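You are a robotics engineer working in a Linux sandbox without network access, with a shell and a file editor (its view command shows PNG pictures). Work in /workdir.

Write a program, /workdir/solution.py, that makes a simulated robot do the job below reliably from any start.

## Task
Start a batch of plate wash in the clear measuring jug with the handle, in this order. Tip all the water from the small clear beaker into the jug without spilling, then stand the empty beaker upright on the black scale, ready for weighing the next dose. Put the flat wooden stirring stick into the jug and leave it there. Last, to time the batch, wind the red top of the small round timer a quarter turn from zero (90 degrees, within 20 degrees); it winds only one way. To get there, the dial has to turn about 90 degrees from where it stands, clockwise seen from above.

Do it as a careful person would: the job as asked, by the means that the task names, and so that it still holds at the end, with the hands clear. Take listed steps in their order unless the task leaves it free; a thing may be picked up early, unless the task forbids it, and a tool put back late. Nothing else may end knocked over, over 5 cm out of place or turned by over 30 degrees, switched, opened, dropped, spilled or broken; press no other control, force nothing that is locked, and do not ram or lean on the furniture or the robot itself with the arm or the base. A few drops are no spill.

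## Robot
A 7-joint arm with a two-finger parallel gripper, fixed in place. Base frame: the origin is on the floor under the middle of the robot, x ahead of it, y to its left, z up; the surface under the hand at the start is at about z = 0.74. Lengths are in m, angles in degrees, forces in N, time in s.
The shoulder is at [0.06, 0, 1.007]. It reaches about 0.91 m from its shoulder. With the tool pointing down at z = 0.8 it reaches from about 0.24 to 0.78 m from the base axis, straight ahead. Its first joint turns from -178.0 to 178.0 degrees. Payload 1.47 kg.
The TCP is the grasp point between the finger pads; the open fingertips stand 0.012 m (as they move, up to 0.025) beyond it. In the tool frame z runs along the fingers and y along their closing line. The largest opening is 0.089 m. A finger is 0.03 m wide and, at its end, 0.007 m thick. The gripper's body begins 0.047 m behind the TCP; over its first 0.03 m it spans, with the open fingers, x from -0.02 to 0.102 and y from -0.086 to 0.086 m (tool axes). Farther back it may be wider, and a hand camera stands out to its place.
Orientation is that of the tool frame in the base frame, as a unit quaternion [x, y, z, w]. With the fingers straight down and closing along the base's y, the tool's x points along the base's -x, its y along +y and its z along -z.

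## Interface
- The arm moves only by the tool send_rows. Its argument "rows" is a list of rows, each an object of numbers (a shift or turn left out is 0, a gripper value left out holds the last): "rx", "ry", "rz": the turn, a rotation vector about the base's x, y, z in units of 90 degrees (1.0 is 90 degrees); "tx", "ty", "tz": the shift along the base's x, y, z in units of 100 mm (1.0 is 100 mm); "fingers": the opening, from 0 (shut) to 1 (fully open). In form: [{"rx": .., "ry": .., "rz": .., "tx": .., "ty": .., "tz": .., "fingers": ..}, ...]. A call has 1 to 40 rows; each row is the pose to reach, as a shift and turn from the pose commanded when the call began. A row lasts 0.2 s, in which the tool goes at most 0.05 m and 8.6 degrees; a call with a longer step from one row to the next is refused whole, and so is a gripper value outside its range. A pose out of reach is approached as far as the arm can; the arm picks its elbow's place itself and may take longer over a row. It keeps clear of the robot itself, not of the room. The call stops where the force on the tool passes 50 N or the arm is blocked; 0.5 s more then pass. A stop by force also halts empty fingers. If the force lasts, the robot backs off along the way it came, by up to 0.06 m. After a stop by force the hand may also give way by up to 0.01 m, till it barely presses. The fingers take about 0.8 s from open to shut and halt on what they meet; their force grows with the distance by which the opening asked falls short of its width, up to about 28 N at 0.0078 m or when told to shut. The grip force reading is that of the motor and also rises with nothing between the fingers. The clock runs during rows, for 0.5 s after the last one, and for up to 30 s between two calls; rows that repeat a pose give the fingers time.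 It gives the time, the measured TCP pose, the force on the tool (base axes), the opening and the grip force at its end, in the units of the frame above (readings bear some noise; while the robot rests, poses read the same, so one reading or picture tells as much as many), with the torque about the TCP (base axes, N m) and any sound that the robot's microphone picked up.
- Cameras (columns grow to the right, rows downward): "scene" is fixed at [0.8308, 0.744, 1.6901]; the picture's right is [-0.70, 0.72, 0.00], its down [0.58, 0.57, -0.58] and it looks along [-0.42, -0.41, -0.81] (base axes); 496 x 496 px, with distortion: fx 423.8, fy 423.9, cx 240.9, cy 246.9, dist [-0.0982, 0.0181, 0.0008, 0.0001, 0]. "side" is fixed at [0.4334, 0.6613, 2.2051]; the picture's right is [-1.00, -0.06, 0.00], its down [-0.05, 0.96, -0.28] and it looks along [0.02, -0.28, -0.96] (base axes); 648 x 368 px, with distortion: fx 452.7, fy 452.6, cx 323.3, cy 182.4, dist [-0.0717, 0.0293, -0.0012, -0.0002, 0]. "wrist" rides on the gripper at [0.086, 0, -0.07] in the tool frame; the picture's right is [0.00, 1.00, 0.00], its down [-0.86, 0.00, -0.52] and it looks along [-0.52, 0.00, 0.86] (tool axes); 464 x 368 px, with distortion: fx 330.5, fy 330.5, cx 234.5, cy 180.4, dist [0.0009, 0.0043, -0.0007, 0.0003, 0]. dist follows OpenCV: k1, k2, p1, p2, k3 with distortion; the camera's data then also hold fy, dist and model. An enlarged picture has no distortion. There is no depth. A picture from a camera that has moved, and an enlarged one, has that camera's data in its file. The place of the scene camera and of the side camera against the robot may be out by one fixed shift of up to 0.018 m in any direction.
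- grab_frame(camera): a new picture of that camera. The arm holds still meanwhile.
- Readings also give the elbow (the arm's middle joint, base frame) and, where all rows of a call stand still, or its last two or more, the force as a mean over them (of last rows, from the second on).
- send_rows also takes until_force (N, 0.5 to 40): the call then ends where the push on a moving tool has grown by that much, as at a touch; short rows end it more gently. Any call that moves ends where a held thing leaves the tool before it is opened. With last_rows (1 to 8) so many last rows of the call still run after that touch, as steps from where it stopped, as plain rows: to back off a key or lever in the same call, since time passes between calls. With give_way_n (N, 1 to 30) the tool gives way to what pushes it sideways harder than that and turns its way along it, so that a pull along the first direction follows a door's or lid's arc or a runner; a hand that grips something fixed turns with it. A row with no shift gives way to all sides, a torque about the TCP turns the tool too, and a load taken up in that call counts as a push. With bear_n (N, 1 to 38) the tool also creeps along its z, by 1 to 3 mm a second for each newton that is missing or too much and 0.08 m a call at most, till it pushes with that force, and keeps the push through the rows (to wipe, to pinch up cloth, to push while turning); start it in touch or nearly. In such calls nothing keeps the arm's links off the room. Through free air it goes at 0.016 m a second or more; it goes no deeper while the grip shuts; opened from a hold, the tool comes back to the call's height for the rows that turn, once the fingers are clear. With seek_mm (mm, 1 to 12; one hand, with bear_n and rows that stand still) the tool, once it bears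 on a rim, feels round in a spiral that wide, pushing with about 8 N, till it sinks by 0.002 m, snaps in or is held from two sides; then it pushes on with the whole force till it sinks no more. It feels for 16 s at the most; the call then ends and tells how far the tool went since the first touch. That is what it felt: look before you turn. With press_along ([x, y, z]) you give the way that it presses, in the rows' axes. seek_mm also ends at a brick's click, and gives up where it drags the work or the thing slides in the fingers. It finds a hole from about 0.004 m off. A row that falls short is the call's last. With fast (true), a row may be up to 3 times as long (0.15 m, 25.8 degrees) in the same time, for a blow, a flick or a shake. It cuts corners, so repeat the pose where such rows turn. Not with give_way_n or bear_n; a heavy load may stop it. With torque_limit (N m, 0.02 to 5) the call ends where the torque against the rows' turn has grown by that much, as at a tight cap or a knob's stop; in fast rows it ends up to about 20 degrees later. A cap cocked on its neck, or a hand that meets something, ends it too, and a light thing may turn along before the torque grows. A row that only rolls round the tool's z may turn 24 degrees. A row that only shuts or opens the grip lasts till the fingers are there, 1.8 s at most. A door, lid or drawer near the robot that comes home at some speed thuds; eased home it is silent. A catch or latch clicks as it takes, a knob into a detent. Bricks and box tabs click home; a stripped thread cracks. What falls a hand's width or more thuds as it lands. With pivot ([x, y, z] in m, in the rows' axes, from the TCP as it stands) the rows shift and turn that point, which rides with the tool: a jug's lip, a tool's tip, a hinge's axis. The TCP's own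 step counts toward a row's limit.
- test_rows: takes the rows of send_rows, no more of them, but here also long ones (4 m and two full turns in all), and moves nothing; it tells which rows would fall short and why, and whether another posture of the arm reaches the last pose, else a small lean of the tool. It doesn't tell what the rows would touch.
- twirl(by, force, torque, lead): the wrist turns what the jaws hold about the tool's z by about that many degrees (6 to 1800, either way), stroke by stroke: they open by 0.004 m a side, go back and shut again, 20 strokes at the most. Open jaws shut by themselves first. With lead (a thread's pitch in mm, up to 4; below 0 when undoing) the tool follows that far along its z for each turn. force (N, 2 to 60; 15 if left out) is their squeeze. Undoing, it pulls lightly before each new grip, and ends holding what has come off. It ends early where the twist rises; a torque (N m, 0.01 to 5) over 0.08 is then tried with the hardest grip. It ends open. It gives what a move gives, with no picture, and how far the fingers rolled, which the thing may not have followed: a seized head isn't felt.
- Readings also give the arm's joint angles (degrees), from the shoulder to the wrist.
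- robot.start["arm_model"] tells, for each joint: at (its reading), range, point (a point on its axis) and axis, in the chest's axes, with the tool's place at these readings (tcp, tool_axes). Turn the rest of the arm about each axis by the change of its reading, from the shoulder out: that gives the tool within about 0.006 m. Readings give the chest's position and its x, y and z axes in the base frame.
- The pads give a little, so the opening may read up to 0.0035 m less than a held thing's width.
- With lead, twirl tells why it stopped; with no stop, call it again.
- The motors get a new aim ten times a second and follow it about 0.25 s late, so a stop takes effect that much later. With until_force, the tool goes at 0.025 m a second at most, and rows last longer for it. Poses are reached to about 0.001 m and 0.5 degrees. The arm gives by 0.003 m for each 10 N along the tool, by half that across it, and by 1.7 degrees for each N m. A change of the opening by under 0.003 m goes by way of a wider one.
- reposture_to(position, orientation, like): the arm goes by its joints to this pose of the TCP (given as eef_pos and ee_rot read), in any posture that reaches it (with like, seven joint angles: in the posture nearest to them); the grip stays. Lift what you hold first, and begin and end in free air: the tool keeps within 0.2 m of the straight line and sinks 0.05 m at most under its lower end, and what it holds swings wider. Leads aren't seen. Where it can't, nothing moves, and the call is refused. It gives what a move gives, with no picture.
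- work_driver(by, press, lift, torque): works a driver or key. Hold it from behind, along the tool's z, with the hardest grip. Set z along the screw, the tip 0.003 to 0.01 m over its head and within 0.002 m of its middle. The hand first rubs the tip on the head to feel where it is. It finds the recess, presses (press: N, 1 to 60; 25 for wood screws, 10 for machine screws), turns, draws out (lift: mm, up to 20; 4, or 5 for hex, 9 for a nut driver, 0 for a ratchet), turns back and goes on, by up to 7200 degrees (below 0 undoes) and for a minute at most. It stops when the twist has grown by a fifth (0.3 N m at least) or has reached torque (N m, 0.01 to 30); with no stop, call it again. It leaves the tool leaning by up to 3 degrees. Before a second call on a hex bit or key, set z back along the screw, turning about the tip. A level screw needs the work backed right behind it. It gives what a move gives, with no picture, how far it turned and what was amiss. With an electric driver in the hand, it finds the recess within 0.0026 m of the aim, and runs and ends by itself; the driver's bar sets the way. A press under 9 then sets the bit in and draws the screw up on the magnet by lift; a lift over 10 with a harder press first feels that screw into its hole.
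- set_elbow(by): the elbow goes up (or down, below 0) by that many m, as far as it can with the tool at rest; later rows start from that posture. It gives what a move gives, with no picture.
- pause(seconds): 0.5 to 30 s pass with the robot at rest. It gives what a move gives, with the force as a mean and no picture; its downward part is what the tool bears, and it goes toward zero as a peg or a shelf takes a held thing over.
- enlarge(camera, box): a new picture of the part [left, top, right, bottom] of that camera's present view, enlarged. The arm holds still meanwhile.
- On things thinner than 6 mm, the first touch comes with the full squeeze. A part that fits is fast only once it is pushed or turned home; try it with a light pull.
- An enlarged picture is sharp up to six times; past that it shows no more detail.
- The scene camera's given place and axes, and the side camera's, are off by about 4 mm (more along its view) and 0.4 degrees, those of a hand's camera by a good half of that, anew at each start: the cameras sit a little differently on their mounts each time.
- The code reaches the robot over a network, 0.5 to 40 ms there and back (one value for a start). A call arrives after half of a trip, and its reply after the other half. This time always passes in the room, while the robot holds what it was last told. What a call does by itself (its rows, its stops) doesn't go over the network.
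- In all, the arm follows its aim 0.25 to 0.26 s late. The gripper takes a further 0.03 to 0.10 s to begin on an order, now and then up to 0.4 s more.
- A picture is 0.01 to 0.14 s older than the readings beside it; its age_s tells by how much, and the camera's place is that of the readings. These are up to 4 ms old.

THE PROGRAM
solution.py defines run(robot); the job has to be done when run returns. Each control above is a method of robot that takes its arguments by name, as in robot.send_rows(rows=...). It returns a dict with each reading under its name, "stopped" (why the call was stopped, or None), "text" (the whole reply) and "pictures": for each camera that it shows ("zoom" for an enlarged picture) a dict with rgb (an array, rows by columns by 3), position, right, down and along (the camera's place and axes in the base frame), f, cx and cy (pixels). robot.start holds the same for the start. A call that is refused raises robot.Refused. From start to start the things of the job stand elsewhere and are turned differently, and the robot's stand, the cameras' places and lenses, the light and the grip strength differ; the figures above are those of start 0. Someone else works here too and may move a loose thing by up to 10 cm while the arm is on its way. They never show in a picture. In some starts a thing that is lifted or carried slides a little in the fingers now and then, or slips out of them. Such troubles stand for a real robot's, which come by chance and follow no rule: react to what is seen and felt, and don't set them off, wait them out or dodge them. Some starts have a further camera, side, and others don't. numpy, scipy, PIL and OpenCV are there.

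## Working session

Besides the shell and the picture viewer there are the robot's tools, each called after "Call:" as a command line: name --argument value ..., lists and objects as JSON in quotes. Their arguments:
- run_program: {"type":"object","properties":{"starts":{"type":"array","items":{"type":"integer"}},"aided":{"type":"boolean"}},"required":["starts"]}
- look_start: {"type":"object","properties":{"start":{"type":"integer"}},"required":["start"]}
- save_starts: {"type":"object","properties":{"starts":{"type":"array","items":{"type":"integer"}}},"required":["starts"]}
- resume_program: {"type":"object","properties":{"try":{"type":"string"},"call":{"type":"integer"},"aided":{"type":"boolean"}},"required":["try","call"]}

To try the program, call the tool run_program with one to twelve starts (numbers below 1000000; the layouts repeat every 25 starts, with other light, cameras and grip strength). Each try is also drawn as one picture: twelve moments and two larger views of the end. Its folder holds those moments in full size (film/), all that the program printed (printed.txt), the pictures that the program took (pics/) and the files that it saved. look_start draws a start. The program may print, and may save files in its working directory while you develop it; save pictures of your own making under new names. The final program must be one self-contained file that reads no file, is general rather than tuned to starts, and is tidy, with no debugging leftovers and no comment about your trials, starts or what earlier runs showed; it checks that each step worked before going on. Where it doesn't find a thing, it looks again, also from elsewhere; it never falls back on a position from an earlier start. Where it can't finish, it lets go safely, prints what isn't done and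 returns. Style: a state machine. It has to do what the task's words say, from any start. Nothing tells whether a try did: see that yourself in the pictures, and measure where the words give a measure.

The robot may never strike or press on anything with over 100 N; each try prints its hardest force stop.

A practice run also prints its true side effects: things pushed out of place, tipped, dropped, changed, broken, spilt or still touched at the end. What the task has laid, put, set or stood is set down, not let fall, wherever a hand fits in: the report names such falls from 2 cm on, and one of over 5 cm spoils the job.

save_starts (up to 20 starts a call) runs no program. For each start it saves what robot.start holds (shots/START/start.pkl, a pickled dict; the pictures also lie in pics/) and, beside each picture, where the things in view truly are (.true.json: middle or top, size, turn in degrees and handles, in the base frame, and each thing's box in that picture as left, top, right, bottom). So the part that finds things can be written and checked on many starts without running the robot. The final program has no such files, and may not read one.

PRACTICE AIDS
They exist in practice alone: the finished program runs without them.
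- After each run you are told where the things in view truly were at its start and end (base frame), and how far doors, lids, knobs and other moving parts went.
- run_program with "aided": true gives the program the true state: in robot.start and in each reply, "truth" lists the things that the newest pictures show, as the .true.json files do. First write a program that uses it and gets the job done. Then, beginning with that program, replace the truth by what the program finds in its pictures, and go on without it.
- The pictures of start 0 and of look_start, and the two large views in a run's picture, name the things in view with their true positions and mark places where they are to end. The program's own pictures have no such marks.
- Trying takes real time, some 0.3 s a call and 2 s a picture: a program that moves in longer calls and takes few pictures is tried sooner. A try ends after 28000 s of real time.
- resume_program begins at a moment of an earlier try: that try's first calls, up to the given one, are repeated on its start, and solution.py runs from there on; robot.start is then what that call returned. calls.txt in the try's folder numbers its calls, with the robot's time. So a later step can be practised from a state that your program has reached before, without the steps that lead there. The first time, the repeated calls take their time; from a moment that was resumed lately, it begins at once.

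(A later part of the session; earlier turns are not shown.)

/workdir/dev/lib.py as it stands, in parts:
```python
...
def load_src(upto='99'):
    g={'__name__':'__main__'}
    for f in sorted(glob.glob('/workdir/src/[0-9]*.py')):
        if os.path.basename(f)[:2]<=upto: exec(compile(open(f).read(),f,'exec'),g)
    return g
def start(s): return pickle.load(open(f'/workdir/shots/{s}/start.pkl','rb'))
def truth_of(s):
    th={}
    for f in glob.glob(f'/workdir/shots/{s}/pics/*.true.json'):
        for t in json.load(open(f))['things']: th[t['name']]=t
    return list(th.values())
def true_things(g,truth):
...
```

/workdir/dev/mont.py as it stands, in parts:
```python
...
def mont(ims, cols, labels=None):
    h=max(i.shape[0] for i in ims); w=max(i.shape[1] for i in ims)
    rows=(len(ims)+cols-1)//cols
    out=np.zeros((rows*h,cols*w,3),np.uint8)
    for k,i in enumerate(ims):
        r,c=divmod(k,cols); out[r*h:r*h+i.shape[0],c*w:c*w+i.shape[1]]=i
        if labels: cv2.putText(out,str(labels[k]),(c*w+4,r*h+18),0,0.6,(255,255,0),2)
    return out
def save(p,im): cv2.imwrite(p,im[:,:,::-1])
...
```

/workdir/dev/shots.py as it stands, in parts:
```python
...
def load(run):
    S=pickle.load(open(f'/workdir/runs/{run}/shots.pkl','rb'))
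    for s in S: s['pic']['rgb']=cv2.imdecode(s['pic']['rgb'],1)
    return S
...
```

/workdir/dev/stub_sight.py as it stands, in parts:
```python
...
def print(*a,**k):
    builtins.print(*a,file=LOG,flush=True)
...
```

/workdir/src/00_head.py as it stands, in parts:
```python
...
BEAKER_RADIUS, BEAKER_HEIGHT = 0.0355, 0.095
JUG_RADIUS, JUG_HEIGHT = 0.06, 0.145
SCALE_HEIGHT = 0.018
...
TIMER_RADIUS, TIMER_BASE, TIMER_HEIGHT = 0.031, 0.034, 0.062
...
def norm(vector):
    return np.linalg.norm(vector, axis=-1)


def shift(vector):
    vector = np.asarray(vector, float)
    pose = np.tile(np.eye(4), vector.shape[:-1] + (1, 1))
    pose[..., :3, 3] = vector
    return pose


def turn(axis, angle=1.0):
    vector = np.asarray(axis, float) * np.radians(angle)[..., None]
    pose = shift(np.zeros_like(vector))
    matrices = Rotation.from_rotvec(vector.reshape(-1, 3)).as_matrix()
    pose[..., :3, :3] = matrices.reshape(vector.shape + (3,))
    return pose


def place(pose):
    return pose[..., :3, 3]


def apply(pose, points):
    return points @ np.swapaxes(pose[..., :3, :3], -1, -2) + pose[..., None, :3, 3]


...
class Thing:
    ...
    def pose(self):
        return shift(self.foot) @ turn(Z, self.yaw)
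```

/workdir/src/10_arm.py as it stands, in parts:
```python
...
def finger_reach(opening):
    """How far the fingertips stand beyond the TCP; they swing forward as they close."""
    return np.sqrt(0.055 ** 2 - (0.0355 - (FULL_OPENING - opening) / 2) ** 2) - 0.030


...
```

View /workdir/dev/m.png

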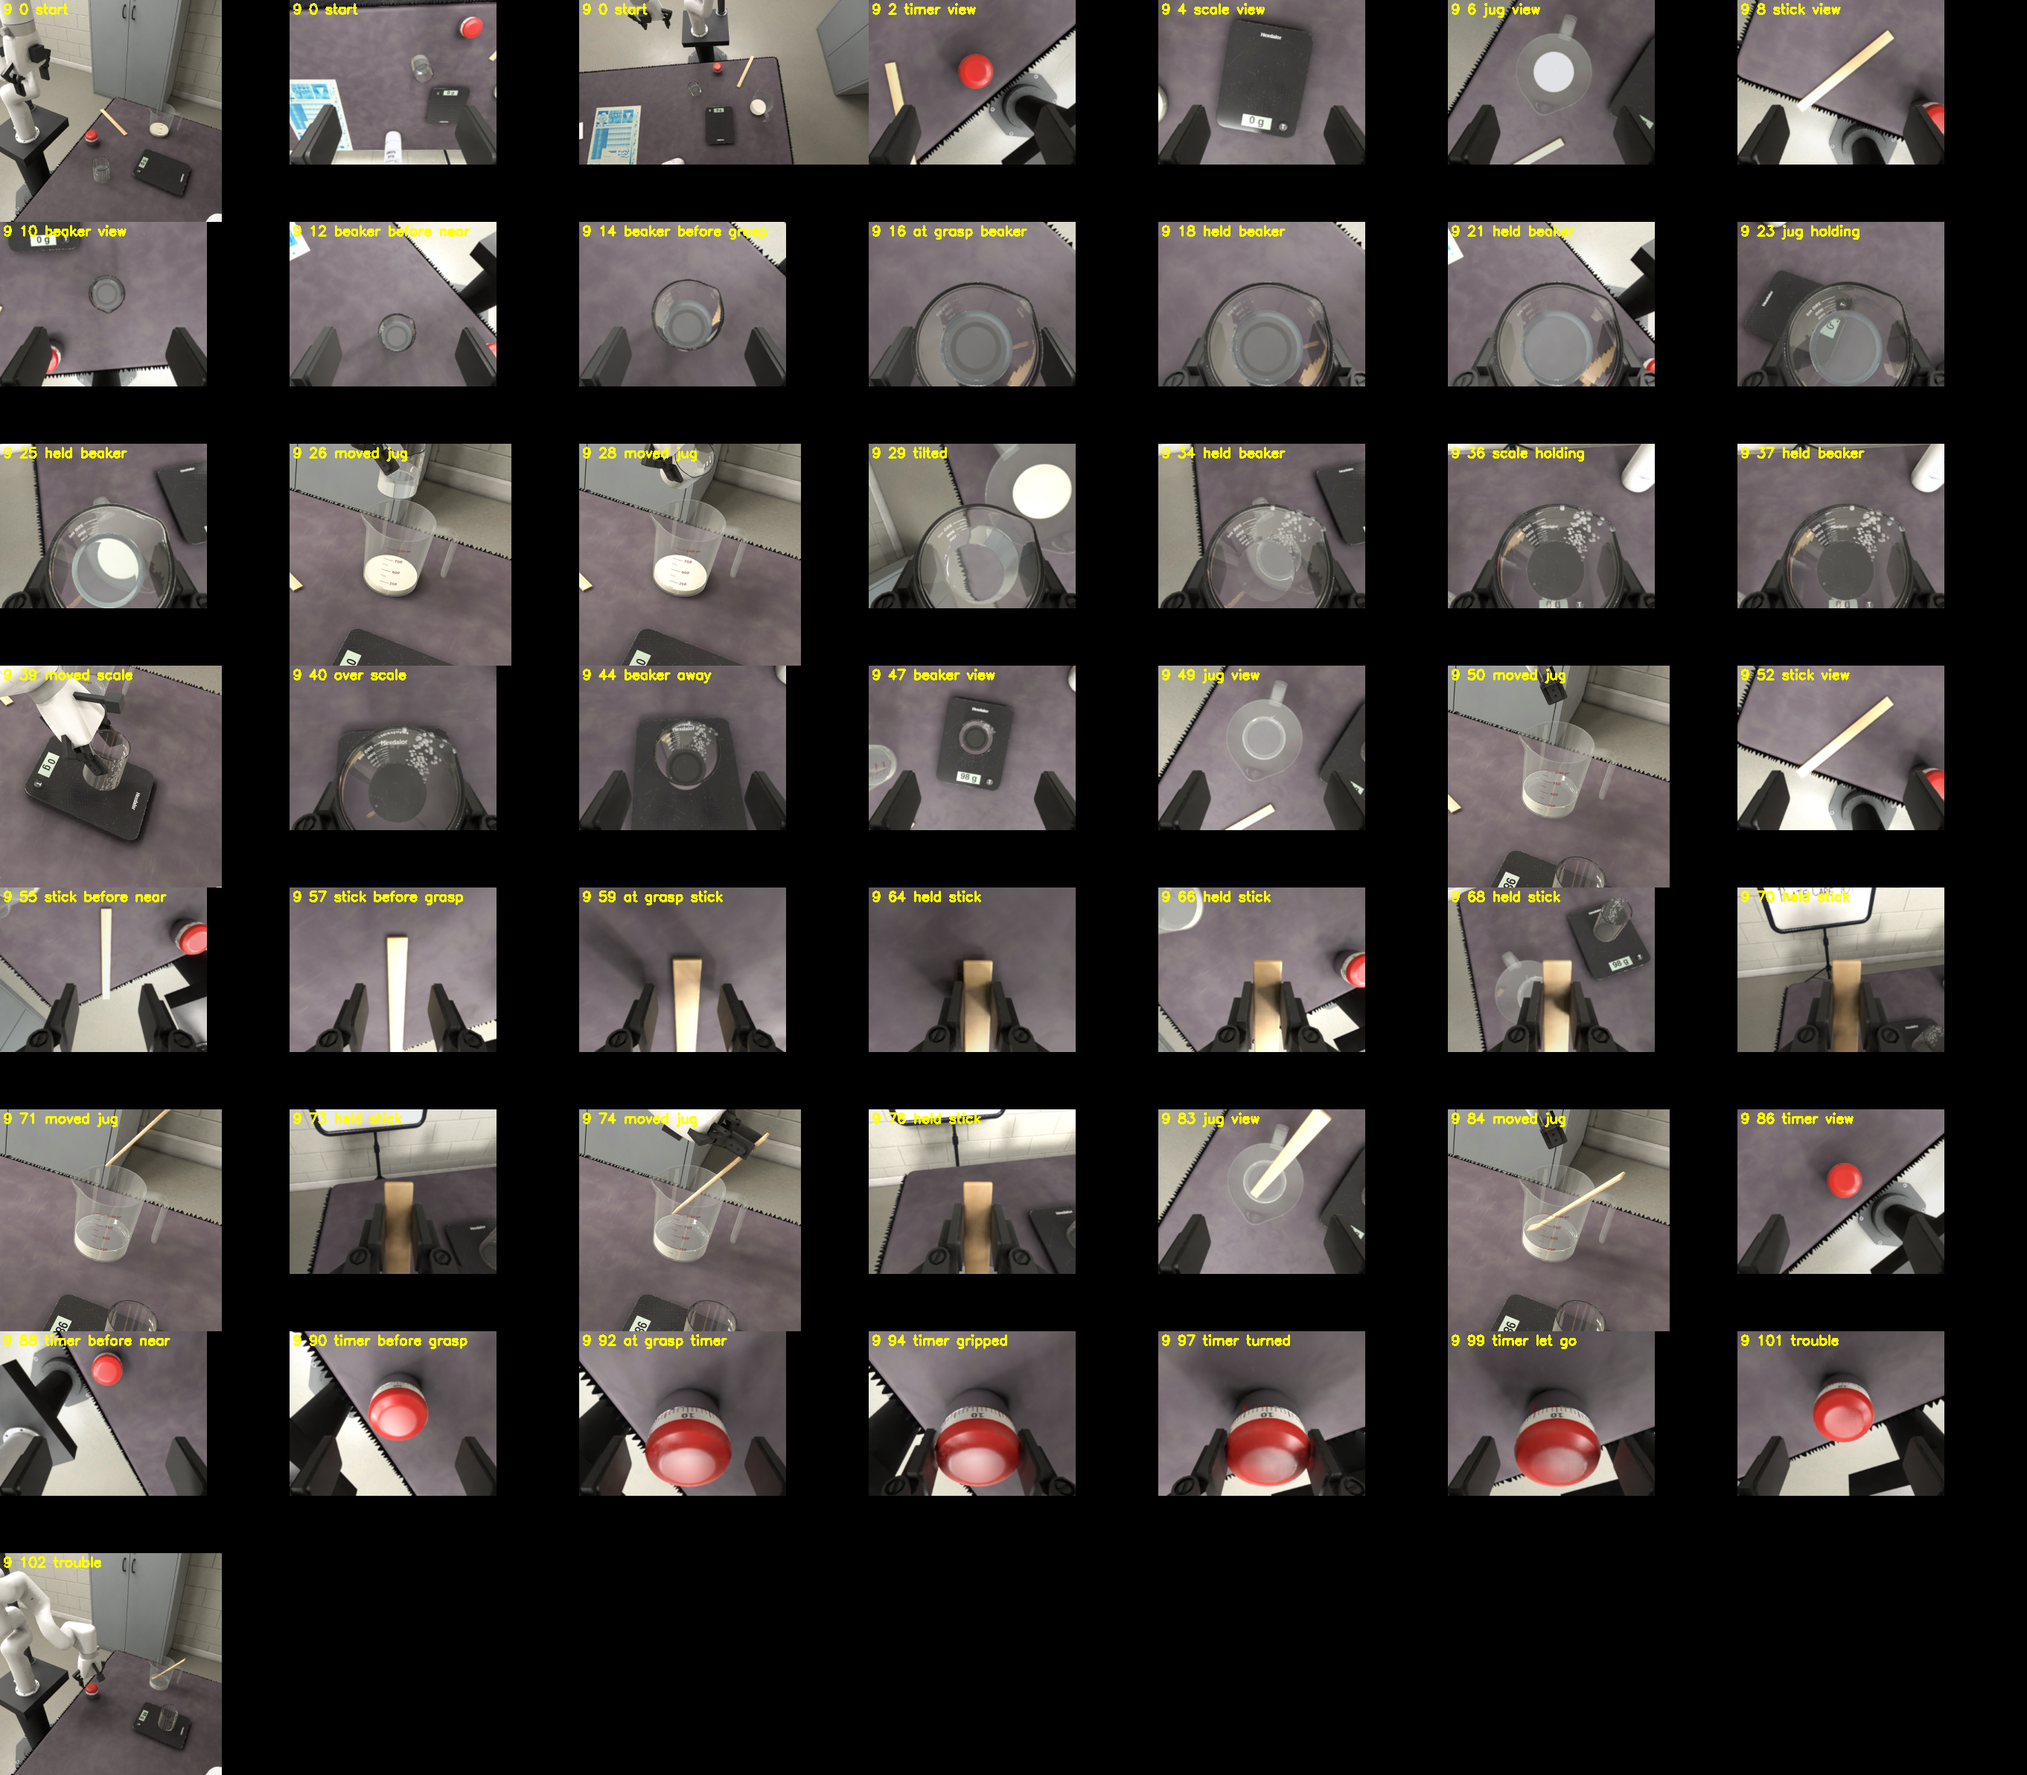

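```bash
cd /workdir && cat dev/meas.py; export OPENBLAS_NUM_THREADS=1; python3 - <<'E'
import sys; sys.path.insert(0,'dev')
from lib import *
g=load_src('10')
for s in range(25):
    th=true_things(g,truth_of(s)); b=th.get('bottle')
    st=th['stick']; ends=[st.foot+k*.125*g['heading'](st.yaw) for k in(-1,1)]
    print(s,'bottle',None if b is None else (b.foot[:2].round(2), round(float(np.linalg.norm((b.foot-g['SHOULDER'])[:2])),2), {n:round(float(np.linalg.norm(t.foot-b.foot)),2) for n,t in th.items() if n!='bottle' and np.linalg.norm(t.foot-b.foot)<.4}),'stick ends',[e[:2].round(2).tolist() for e in ends])
print([t for t in truth_of(4) if 'bottle' in t['name']], [t['name'] for t in truth_of(4)])
E
```

```text
import sys,json; sys.path.insert(0,'dev')
from base0 import *; from mont import *
def load(f):
    c=json.load(open(f+'.json')); c={k:(np.array(v) if isinstance(v,list) else v) for k,v in c.items()}; c['rgb']=cv2.imread(f+'.png')[:,:,::-1].copy(); return c
def proj(c,P):
    d=P-c['position']; z=d@c['along']; x=d@c['right']/z; y=d@c['down']/z
    k=c.get('dist',np.zeros(5)); r=x*x+y*y; s=1+k[0]*r+k[1]*r*r
    return c['cx']+c['f']*x*s,c['cy']+c['f']*y*s
def ortho(c,p,yaw,h,step=.01,n=560):
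    a=np.linspace(-h,h,n); X,Y=np.meshgrid(a,a[::-1]); P=np.array(p)+X[...,None]*hd(yaw)+Y[...,None]*hd(yaw+90)
    u,v=proj(c,P); im=cv2.remap(c['rgb'],u.astype('f4'),v.astype('f4'),cv2.INTER_CUBIC)
    for x in np.arange(-20,21)*step:
        if abs(x)<h-1e-3:
            k=int(round((x+h)/2/h*(n-1))); im[:,k]=im[:,k]*.75+[0,63,0]; im[k]=im[k]*.75+[0,63,0]
            cv2.putText(im,'%d'%round(x*1000),(k-8,n-4),0,.33,(255,255,0)); cv2.putText(im,'%d'%round(-x*1000),(0,k+3),0,.33,(255,255,0))
    return im
if __name__=='__main__':
    r='runs/003_start4/pics/'; j=np.array([.575,.281,0])-.015*hd(143)
    ims=[ortho(load(r+'010_zoom'),np.array([.522,.105,.834])+.002*hd(-166),-166,.05),ortho(load(r+'014_zoom'),j+.884*Z,143,.11),ortho(load(r+'014_zoom'),j+.757*Z,143,.07),
     ortho(load('runs/005_start4/pics/051_wrist'),[.678,-.05,.758],0,.15,.02)]
    # side elevations
    def elev(c,p,h,step):
        v=c['position']-p; e=hd(np.degrees(np.arctan2(v[1],v[0]))+90); n=560
        a=np.linspace(-h,h,n); X,Y=np.meshgrid(a,a[::-1]); P=np.array(p)+X[...,None]*e+Y[...,None]*Z
        u,v=proj(c,P); im=cv2.remap(c['rgb'],u.astype('f4'),v.astype('f4'),cv2.INTER_CUBIC)
        for x in np.arange(-20,21)*step:
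            if abs(x)<h-1e-3:
                k=int(round((x+h)/2/h*(n-1))); im[:,k]=im[:,k]*.75+[0,63,0]; im[k]=im[k]*.75+[0,63,0]
                cv2.putText(im,'%d'%round(x*1000),(k-8,n-4),0,.33,(255,255,0)); cv2.putText(im,'%d'%round((p[2]-x)*1000),(0,k+3),0,.33,(255,255,0))
        return im
    ims+=[elev(load(r+'002_zoom'),j+.81*Z,.13,.01),elev(load(r+'003_zoom'),np.array([.446,-.28,.78]),.06,.01)]
    save('dev/m.png',mont(ims,3))
    def ray(c,u,v):
        x=cv2.undistortPoints(np.array([[[u,v]]],float),np.array([[c['f'],0,c['cx']],[0,c['f'],c['cy']],[0,0,1]]),c['dist'])[0,0]
        return c['position'],c['along']+x[0]*c['right']+x[1]*c['down']
    for cam,uv in(('scene',(312,148)),('scene',(240,148)),('side',(485,180)),('side',(436,124))):
        o,d=ray(load('start0/pics/000_'+cam),*uv); print(cam,(o+d*(.745-o[2])/d[2]).round(3))
    for uv in((595,80),(575,12),(612,98),(648,30)):
        o,d=ray(load('start0/pics/000_side'),*uv); print([(o+d*(z-o[2])/d[2]).round(3) for z in(1.4,1.5,1.6)])
0 bottle None stick ends [[0.6, 0.44], [0.42, 0.27]]
1 bottle None stick ends [[0.38, 0.18], [0.6, 0.29]]
2 bottle None stick ends [[0.39, 0.07], [0.45, 0.32]]
3 bottle None stick ends [[0.46, 0.18], [0.35, -0.04]]
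4 bottle None stick ends [[0.38, 0.11], [0.45, -0.12]]
5 bottle None stick ends [[0.35, 0.19], [0.46, 0.41]]
6 bottle None stick ends [[0.57, 0.32], [0.43, 0.53]]
7 bottle None stick ends [[0.56, 0.29], [0.59, 0.54]]
8 bottle None stick ends [[0.32, 0.4], [0.5, 0.22]]
9 bottle None stick ends [[0.3, 0.37], [0.52, 0.25]]
10 bottle None stick ends [[0.29, 0.85], [0.11, 0.67]]
11 bottle None stick ends [[0.35, 0.45], [0.44, 0.22]]
12 bottle None stick ends [[0.36, 0.07], [0.54, 0.24]]
13 bottle None stick ends [[0.54, 0.1], [0.29, 0.13]]
14 bottle None stick ends [[0.63, 0.35], [0.41, 0.47]]
15 bottle None stick ends [[0.35, 0.22], [0.58, 0.3]]
16 bottle None stick ends [[0.32, 0.19], [0.43, 0.42]]
17 bottle None stick ends [[0.29, 0.28], [0.18, 0.51]]
18 bottle None stick ends [[0.34, 0.4], [0.34, 0.15]]
19 bottle None stick ends [[0.42, 0.52], [0.67, 0.48]]
20 bottle None stick ends [[0.44, 0.36], [0.28, 0.55]]
21 bottle None stick ends [[0.35, 0.34], [0.49, 0.13]]
22 bottle None stick ends [[0.57, 0.27], [0.42, 0.07]]
23 bottle None stick ends [[0.35, 0.16], [0.59, 0.21]]
24 bottle None stick ends [[0.78, 0.25], [0.54, 0.18]]
[] ['lab beaker', 'measuring jug', 'bench scale pan', 'stirring stick', 'dial']
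```

```bash
cd /workdir && cat > src/40_sight.py <<'E'


# ---------------------------------------------------------------- seeing

class Picture:
    """A picture and its camera; what the fingers hide is left out."""

    def __init__(self, data, hidden=()):
        self.pose = shift(data["position"])
        self.pose[:3, :3] = np.column_stack([data["right"], data["down"], data["along"]])
        self.focal = np.array([data["f"], data.get("fy", data["f"])])
        self.middle = np.array([data["cx"], data["cy"]])
        self.lens = np.array(data.get("dist", np.zeros(5)))
        self.rgb = data["rgb"]
        red, green, blue = np.moveaxis(data["rgb"].astype(np.float32), -1, 0)
        light = np.log(0.3 * red + 0.5 * green + 0.2 * blue + 25)
        redness = (red - np.maximum(green, blue)) / (red + 40)
        shown = np.zeros_like(light)
        shown[2:-2, 2:-2] = 1
        for corners in hidden:
            cv2.fillConvexPoly(shown, cv2.convexHull(self.project(corners).round().astype(np.int32)), 0)
        self.layers = np.dstack([light, redness, shown])

    def project(self, points):
        seen = (points - place(self.pose)) @ self.pose[:3, :3]
        flat = seen[..., :2] / np.maximum(seen[..., 2:], 1e-3)
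        square = np.minimum(np.sum(flat ** 2, -1, keepdims=True), 1.5)
        return self.middle + self.focal * flat * (1 + square * (self.lens[0] + square * self.lens[1]))
E
cat > dev/ortho_all.py <<'E'
import sys; sys.path.insert(0,'dev')
from lib import *; from mont import *
g=load_src(); ims=[]
for s in range(25):
    st=start(s); P=g['Picture'](st['pictures']['scene'])
    xs=np.arange(1.2,-.1,-.004); ys=np.arange(1.1,-.7,-.004)
    Yy,Xx=np.meshgrid(ys,xs); uv=P.project(np.dstack([Xx,Yy,0*Xx+.74])).astype('f4')
    im=cv2.remap(P.rgb,uv,None,cv2.INTER_LINEAR)
    c=(int((1.1-0)/.004),int((1.2-.06)/.004))
    for r in(.3,.6,.9): cv2.circle(im,c,int(r/.004),(0,255,0),1)
    ims.append(im)
save('dev/m.png',mont(ims,5,list(range(25))))
E
OPENBLAS_NUM_THREADS=1 python3 dev/ortho_all.py
```

```text
(no output)
```

View /workdir/dev/m.png

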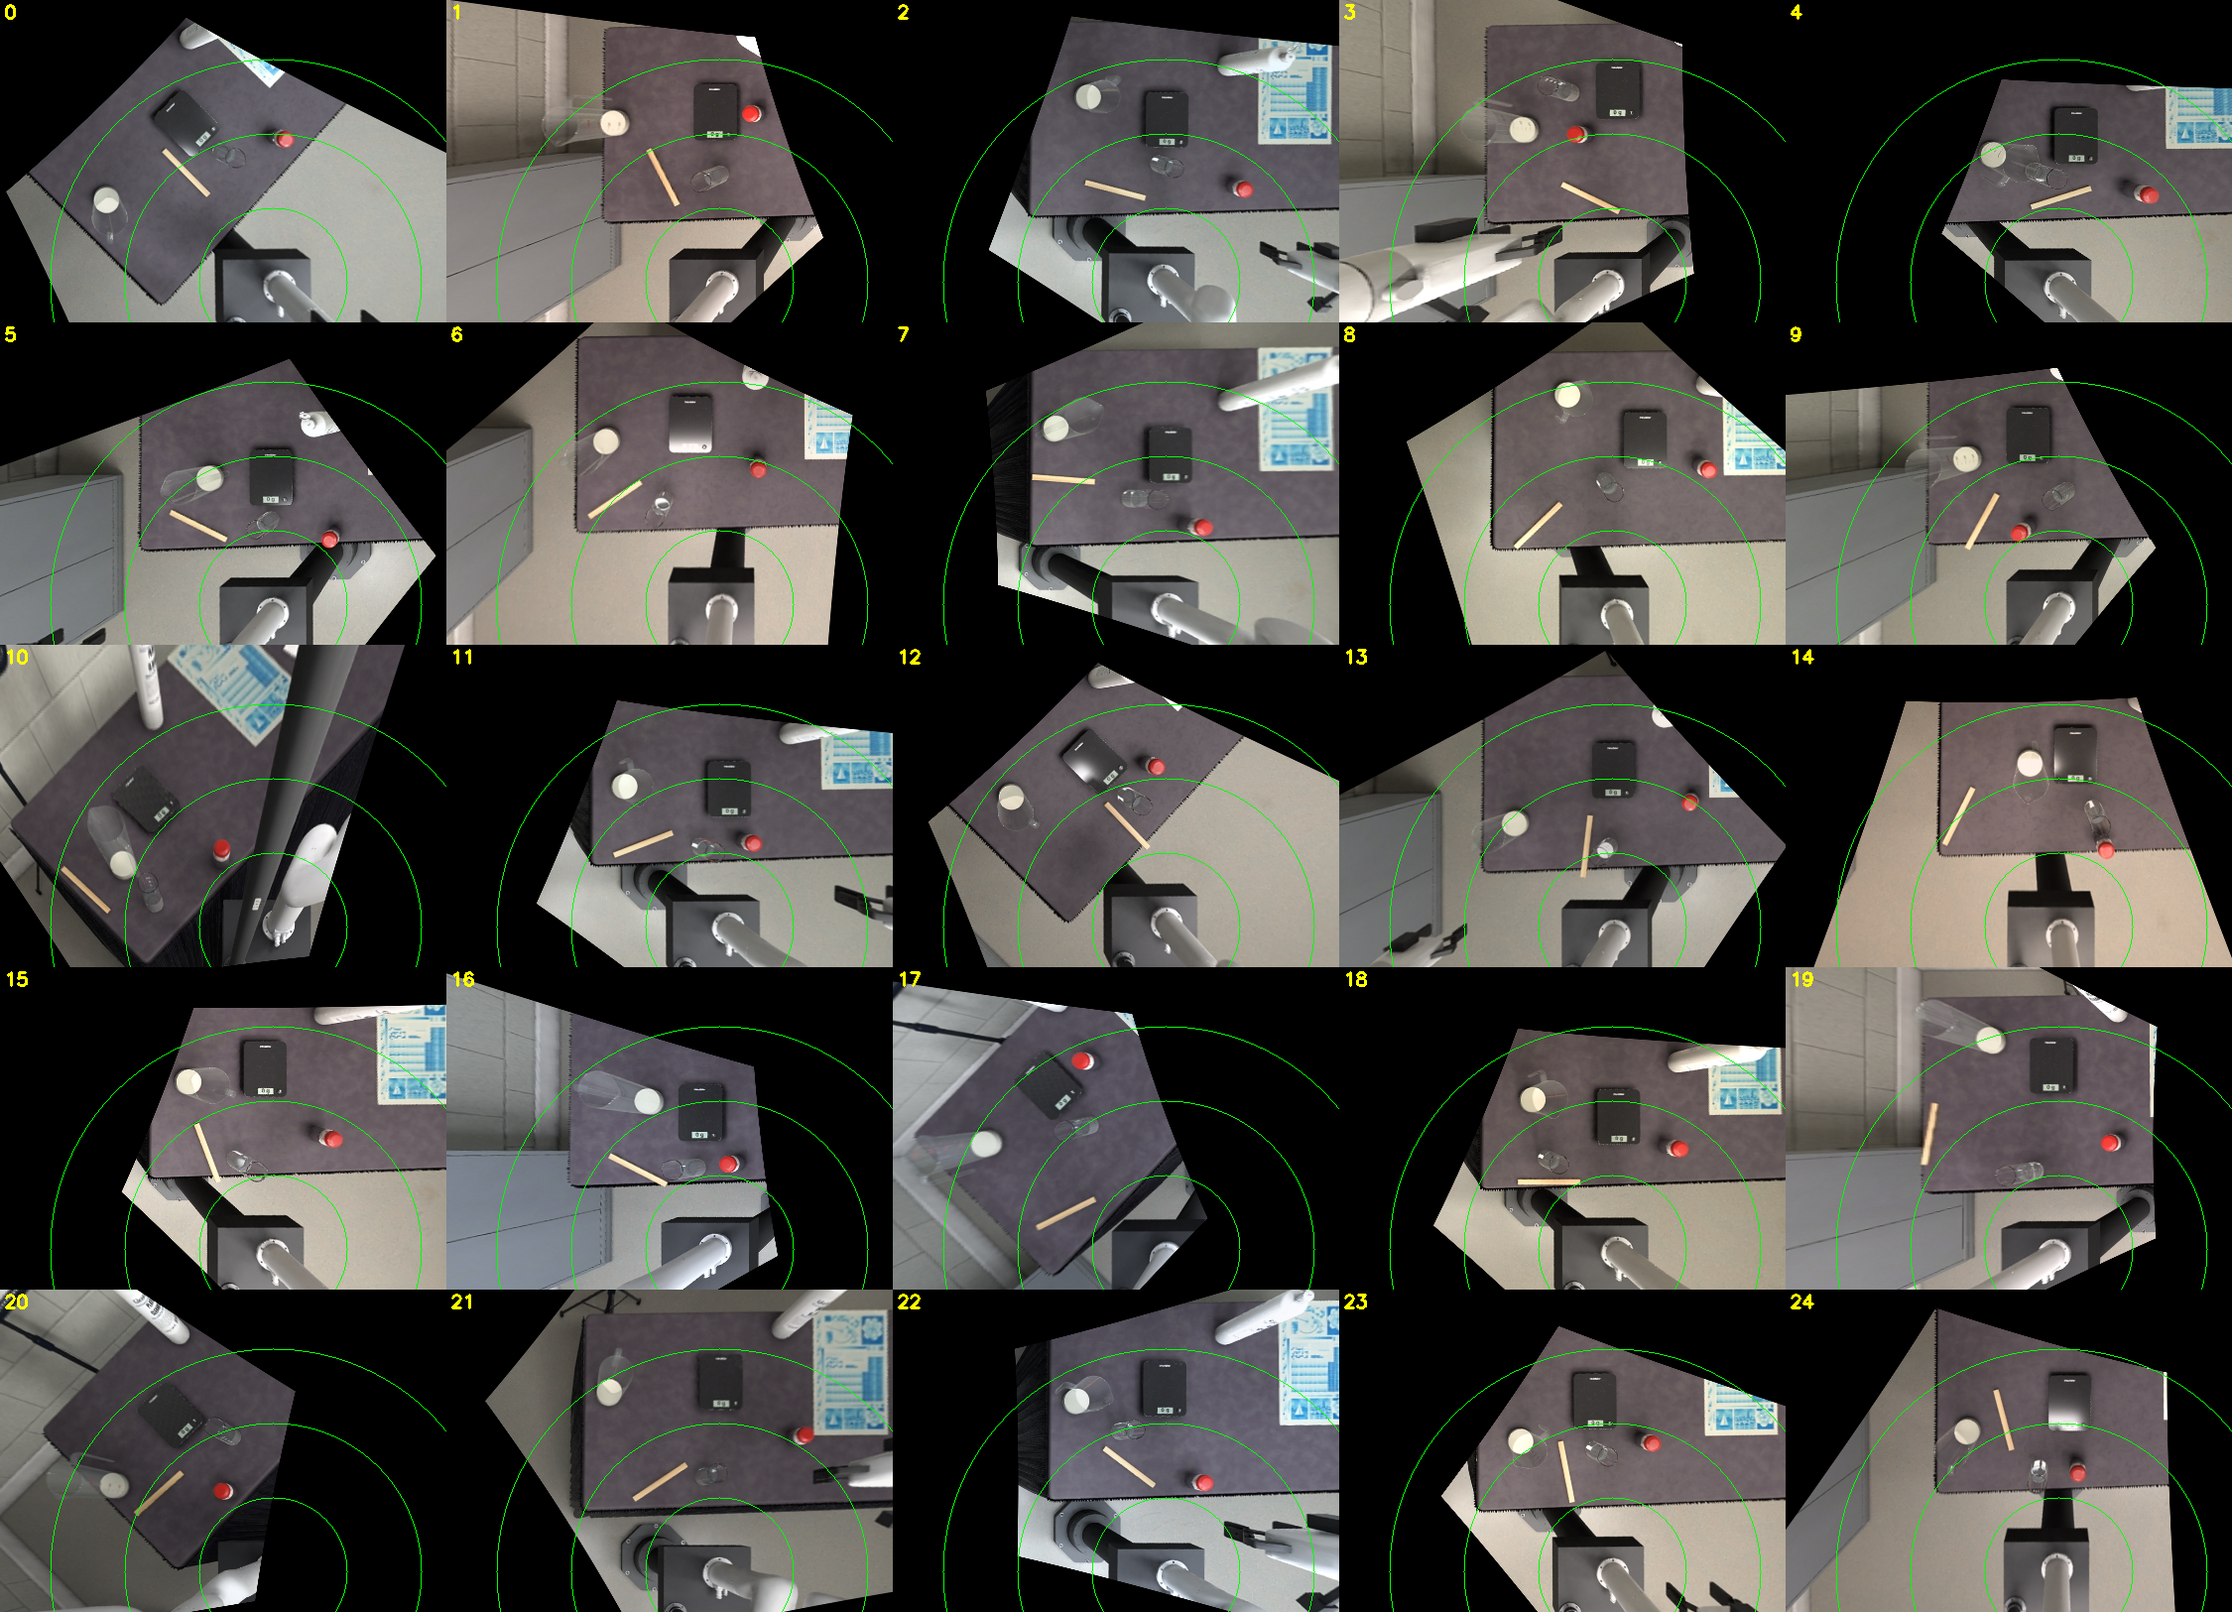

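```bash
cd /workdir && cat > dev/data.py <<'E'
import sys,glob,re,os; sys.path.insert(0,'/workdir/dev')
from lib import *; from mont import *; from shots import load
def runs(pat='0(08|14|15)_'): return [os.path.basename(os.path.dirname(f)) for f in sorted(glob.glob('/workdir/runs/*/shots.pkl')) if re.match(pat,os.path.basename(os.path.dirname(f)))]
def shots(tagpat,pat='0(08|14|15)_'):
    for r in runs(pat):
        S=pickle.load(open(f'/workdir/runs/{r}/shots.pkl','rb'))
        for s in S:
            if re.search(tagpat,s['cam']+' '+s['tag']):
                s['pic']['rgb']=cv2.imdecode(s['pic']['rgb'],1); s['run']=r; yield s
def tcp(g,rd):
    p=g['shift'](rd['eef_pos']); p[:3,:3]=g['Rotation'].from_quat(rd['ee_rot']).as_matrix(); return p
E
cat > dev/meanview.py <<'E'
from data import *
g=load_src(); ims=[]; lab=[]
def grid(im,h,step=.01):
    n=im.shape[0]; im=im.copy()
    for x in np.arange(-20,21)*step:
        if abs(x)<h-1e-3:
            k=int(round((x+h)/2/h*(n-1))); im[::3,k]=[0,200,0]; im[k,::3]=[0,200,0]
            cv2.putText(im,'%d'%round(x*1000),(k-8,n-4),0,.33,(255,255,0)); cv2.putText(im,'%d'%round(-x*1000),(0,k+3),0,.33,(255,255,0))
    return im
for name,hz,half,step in(('beaker',.095,.05,.01),('beaker',.0,.05,.01),('jug',.145,.11,.01),('jug',.125,.11,.01),('scale',.018,.14,.02),('timer',.052,.05,.01)):
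    acc=[]
    for s in shots('measure %s view'%name,'015_'):
        T=true_things(g,s['truth'].values())[name]; P=g['Picture'](s['pic']); n=600
        a=np.linspace(-half,half,n); Xx,Yy=np.meshgrid(a,a[::-1]); pts=g['apply'](T.pose,np.dstack([Xx,Yy,0*Xx+hz]))
        acc.append(cv2.remap(P.rgb,P.project(pts).astype('f4'),None,cv2.INTER_CUBIC).astype('f4'))
    m=np.median(acc,0); 
    if name in('beaker','jug'): m=np.clip((m-70)*2.5,0,255)
    ims.append(grid(m.astype('u1'),half,step)); lab.append('%s %.3f'%(name,hz))
save('/workdir/dev/m.png',mont(ims,3,lab))
E
cd dev && OPENBLAS_NUM_THREADS=1 python3 meanview.py
```

```text
(no output)
```

View /workdir/dev/m.png

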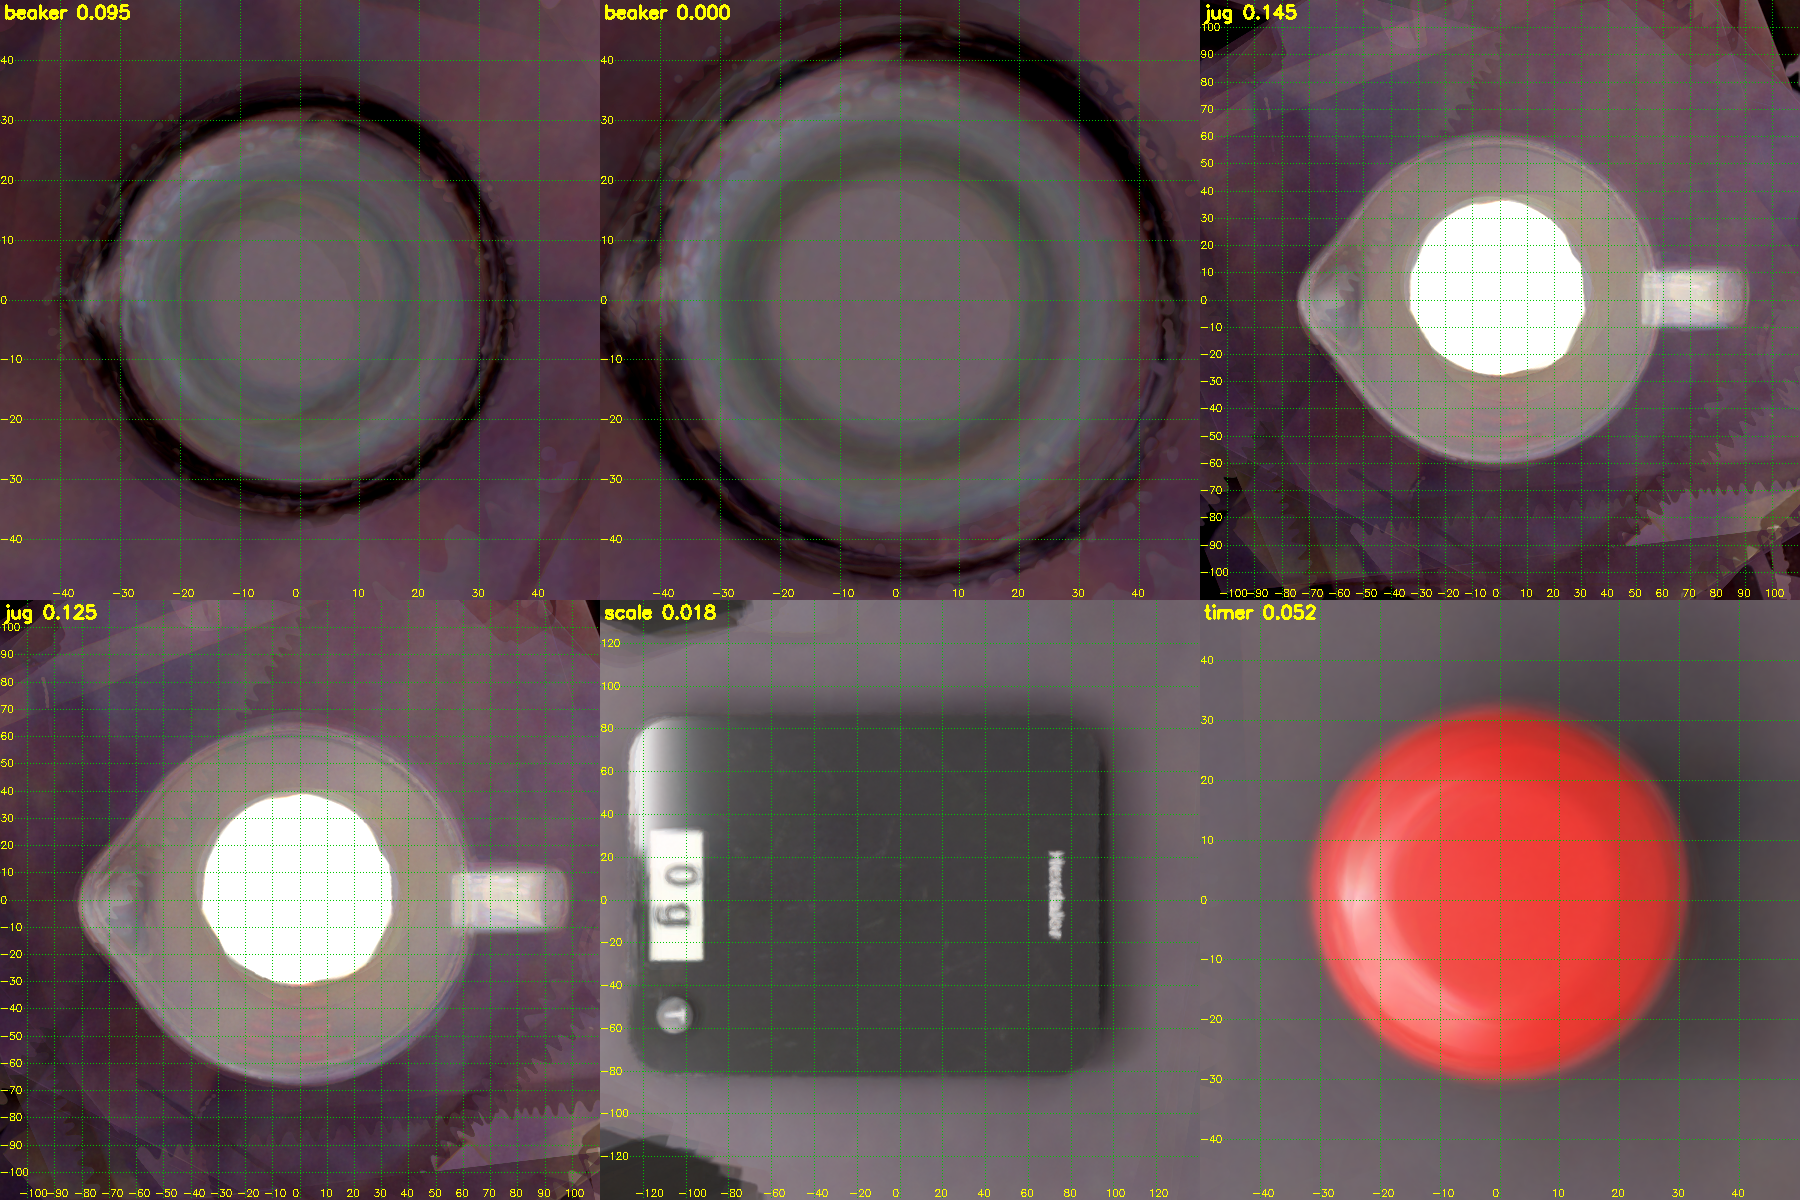

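```bash
cd /workdir && cat > src/40_sight.py <<'E'


# ---------------------------------------------------------------- seeing

@dataclass
class Outline:
    """A level curve on a thing, as complex x + iy, and what it looks like from outside to inside."""
    points: np.ndarray
    height: float
    look: str                               # "lighter", "redder" or any "edge"
    weight: float


def ring(radius, spout=0.0, spout_width=1.0):
    angle = np.linspace(-180, 180, 361)
    bulge = spout * np.maximum(1 - (180 - np.abs(angle)) / spout_width, 0) ** 1.5
    return (radius + bulge) * np.exp(1j * np.radians(angle))


def polyline(*corners):
    return np.concatenate([np.linspace(a, b, int(abs(b - a) / 0.0005)) for a, b in zip(corners, corners[1:])])


def oblong(left, right, half, corner=0.0):
    return polyline(complex(left + corner, -half), complex(right - corner, -half), complex(right, corner - half),
                    complex(right, half - corner), complex(right - corner, half), complex(left + corner, half),
                    complex(left, half - corner), complex(left, corner - half), complex(left + corner, -half))


SHAPES = {
    "beaker": [Outline(ring(0.034, 0.004, 22), BEAKER_HEIGHT, "edge", 0.75),
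               Outline(ring(0.033), 0.003, "edge", 0.25)],
    "jug": [Outline(ring(0.059, 0.016, 48), JUG_HEIGHT, "edge", 0.45),
            Outline(polyline(0.062 - 0.0105j, 0.096 - 0.0105j, 0.096 + 0.0105j, 0.062 + 0.0105j), 0.125, "edge", 0.15),
            Outline(ring(0.0495), 0.017, "lighter", 0.4)],
    "scale": [Outline(oblong(-0.128, 0.092, 0.084, 0.01), SCALE_HEIGHT, "edge", 0.7),
              Outline(oblong(-0.118, -0.094, 0.03), SCALE_HEIGHT, "lighter", 0.3)],
    "stick": [Outline(oblong(-0.125, 0.125, 0.011), 0.004, "lighter", 1.0)],
    "timer": [Outline(ring(TIMER_RADIUS), 0.052, "redder", 1.0)],
}


class Picture:
    """A picture and its camera; what the fingers hide is left out."""

    def __init__(self, data, hidden=()):
        self.pose = shift(data["position"])
        self.pose[:3, :3] = np.column_stack([data["right"], data["down"], data["along"]])
        self.focal = np.array([data["f"], data.get("fy", data["f"])])
        self.middle = np.array([data["cx"], data["cy"]])
        self.lens = np.array(data.get("dist", np.zeros(5)))
        self.rgb = data["rgb"]
        red, green, blue = np.moveaxis(data["rgb"].astype(np.float32), -1, 0)
        light = np.log(0.3 * red + 0.5 * green + 0.2 * blue + 25)
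        redness = (red - np.maximum(green, blue)) / (red + 40)
        shown = np.zeros_like(light)
        shown[2:-2, 2:-2] = 1
        for corners in hidden:
            cv2.fillConvexPoly(shown, cv2.convexHull(self.project(corners).round().astype(np.int32)), 0)
        self.layers = np.dstack([light, redness, shown])

    def project(self, points):
        seen = (points - place(self.pose)) @ self.pose[:3, :3]
        flat = seen[..., :2] / np.maximum(seen[..., 2:], 1e-3)
        square = np.minimum(np.sum(flat ** 2, -1, keepdims=True), 1.5)
        return self.middle + self.focal * flat * (1 + square * (self.lens[0] + square * self.lens[1]))

    def sample(self, points, blur):
        """Lightness, redness and visibility at a grid of points, blurred over that length."""
        pixels = blur * self.focal[0] / norm(points.mean((0, 1)) - place(self.pose))
        layers = cv2.GaussianBlur(self.layers, (0, 0), max(pixels, 0.6))
        return cv2.remap(layers, self.project(points).astype(np.float32), None, cv2.INTER_LINEAR)

    def edges(self, plane, reach, step, look):
        """The picture laid on a plane: direction and clearness of its edges, and where it shows."""
        ticks = np.arange(-reach, reach + 1) * step
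        grid = apply(plane, np.dstack(np.meshgrid(ticks, ticks, [0.0])))
        light, redness, shown = cv2.split(self.sample(grid, 0.45 * step))
        shown = cv2.erode((shown > 0.98).astype(np.float32), np.ones((3, 3)))
        values = redness if look == "redder" else light
        slope = (cv2.Scharr(values, -1, 1, 0) + 1j * cv2.Scharr(values, -1, 0, 1)) * shown / 32
        size = np.abs(slope)
        grain = np.median(size[shown > 0]) if shown.any() else 1.0
        floor = GRAIN * grain + FLOORS[look]
        slope = slope / np.hypot(cv2.dilate(size, np.ones((5, 5))), floor)
        if look == "edge":
            slope = slope ** 2 / np.maximum(np.abs(slope), 1e-6)
        return np.dstack([slope.real, slope.imag, shown]).astype(np.float32)

GRAIN=2.0
FLOORS={"edge":.002,"lighter":.02,"redder":.05}
DOUBT=0.3

def stencil(outline, yaw, reach, step):
    """What an outline adds to a match: its edges count for it, its visible length against it."""
    points = outline.points * np.exp(1j * np.radians(yaw)) / step
    middles, inward = (points[1:] + points[:-1]) / 2, np.diff(points) * 1j
    length = np.abs(inward)
    inward = (inward / np.maximum(length, 1e-9)) ** (2 if outline.look == "edge" else 1)
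    values = np.column_stack([inward.real, inward.imag, np.full(len(length), -DOUBT)])
    result = np.zeros((2 * reach + 1, 2 * reach + 1, 3), np.float32)
    for offset in (0.25 + 0.25j) * np.array([1, 1j, -1, -1j]):
        cells = np.round(middles + offset) + reach * (1 + 1j)
        np.add.at(result, (cells.imag.astype(int), cells.real.astype(int)), values * length[:, None])
    return result * np.float32(outline.weight / length.sum() / 4)


def scan(picture, shape, frame, distance, yaws, step):
    """How well a shape matches at each yaw and each place within a distance of a frame's origin."""
    span, scores = round(distance / step), 0
    for outline in shape:
        reach = int(np.abs(outline.points).max() / step) + 2
        edges = picture.edges(frame @ shift(outline.height * Z), span + reach, step, outline.look)
        scores = scores + np.array([cv2.matchTemplate(edges, stencil(outline, yaw, reach, step), cv2.TM_CCORR)
                                    for yaw in yaws])
    return scores


def peaks(scores, frame, yaws, step, count):
    """The best matches of a scan that lie apart, as (score, pose)."""
    best = scores.max(0)
    apart = np.ones((round(0.05 / step) | 1,) * 2)
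    rows, columns = np.nonzero(best == cv2.dilate(best, apart))
    found = []
    for i in np.argsort(-best[rows, columns])[:count]:
        offset = (np.array([columns[i], rows[i]]) - len(best) // 2) * step
        yaw = yaws[np.argmax(scores[:, rows[i], columns[i]])]
        found.append((best[rows[i], columns[i]], frame @ shift([*offset, 0]) @ turn(Z, yaw)))
    return found


YAWS = {"beaker": np.arange(0, 360, 360.0), "jug": np.arange(0, 360, 15.0), "scale": np.arange(0, 360, 5.0),
        "stick": np.arange(0, 180, 3.0), "timer": np.zeros(1)}
FINE_YAWS = {"beaker": np.arange(0, 360, 15.0), "jug": np.arange(-15, 16, 3.0), "scale": np.arange(-4, 4.1, 1.0),
             "stick": np.arange(-3, 3.1, 0.5), "timer": np.zeros(1)}


def search(picture, name, centre, distance, count):
    """The best matches for a thing near a point, as (score, pose)."""
    frame, shape, found = shift(centre), SHAPES[name], []
    scores = scan(picture, shape, frame, distance, YAWS[name], 0.003)
    for _, pose in peaks(scores, frame, YAWS[name], 0.003, count):
        found += peaks(scan(picture, shape, pose, 0.006, FINE_YAWS[name], 0.001), pose, FINE_YAWS[name], 0.001, 1)
    return sorted(found, key=lambda match: -match[0])


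def finger_corners(tool, opening):
    """Corners of a box round each finger."""
    tip, half = finger_reach(opening), opening / 2
    finger = np.array([(x, half + out, tip - back) for x in (-0.017, 0.017)
                       for out, back in ((-0.003, -0.002), (0.010, -0.002), (-0.003, 0.06), (0.05, 0.06), (0.02, 0.03))])
    return [apply(tool, finger * [1, side, 1]) for side in (-1, 1)]
E
cat > dev/maskview.py <<'E'
from data import *
g=load_src(); ims=[]; lab=[]
for s in shots('wrist (measure (beaker|stick) before grasp|held beaker|held stick|timer gripped)','014_start9'):
    P=g['Picture'](s['pic'],g['finger_corners'](tcp(g,s['reading']),s['reading']['grip_width']))
    im=np.clip(P.rgb*1.6,0,255).astype('u1'); e=cv2.Canny((P.layers[...,2]*255).astype('u1'),10,100)>0; im[e]=[0,255,0]; ims.append(im); lab.append(s['tag'])
save('/workdir/dev/m.png',mont(ims[:3]+ims[7:9]+ims[-1:],3,None))
E
cd dev && OPENBLAS_NUM_THREADS=1 python3 maskview.py
```

```text
(no output)
```

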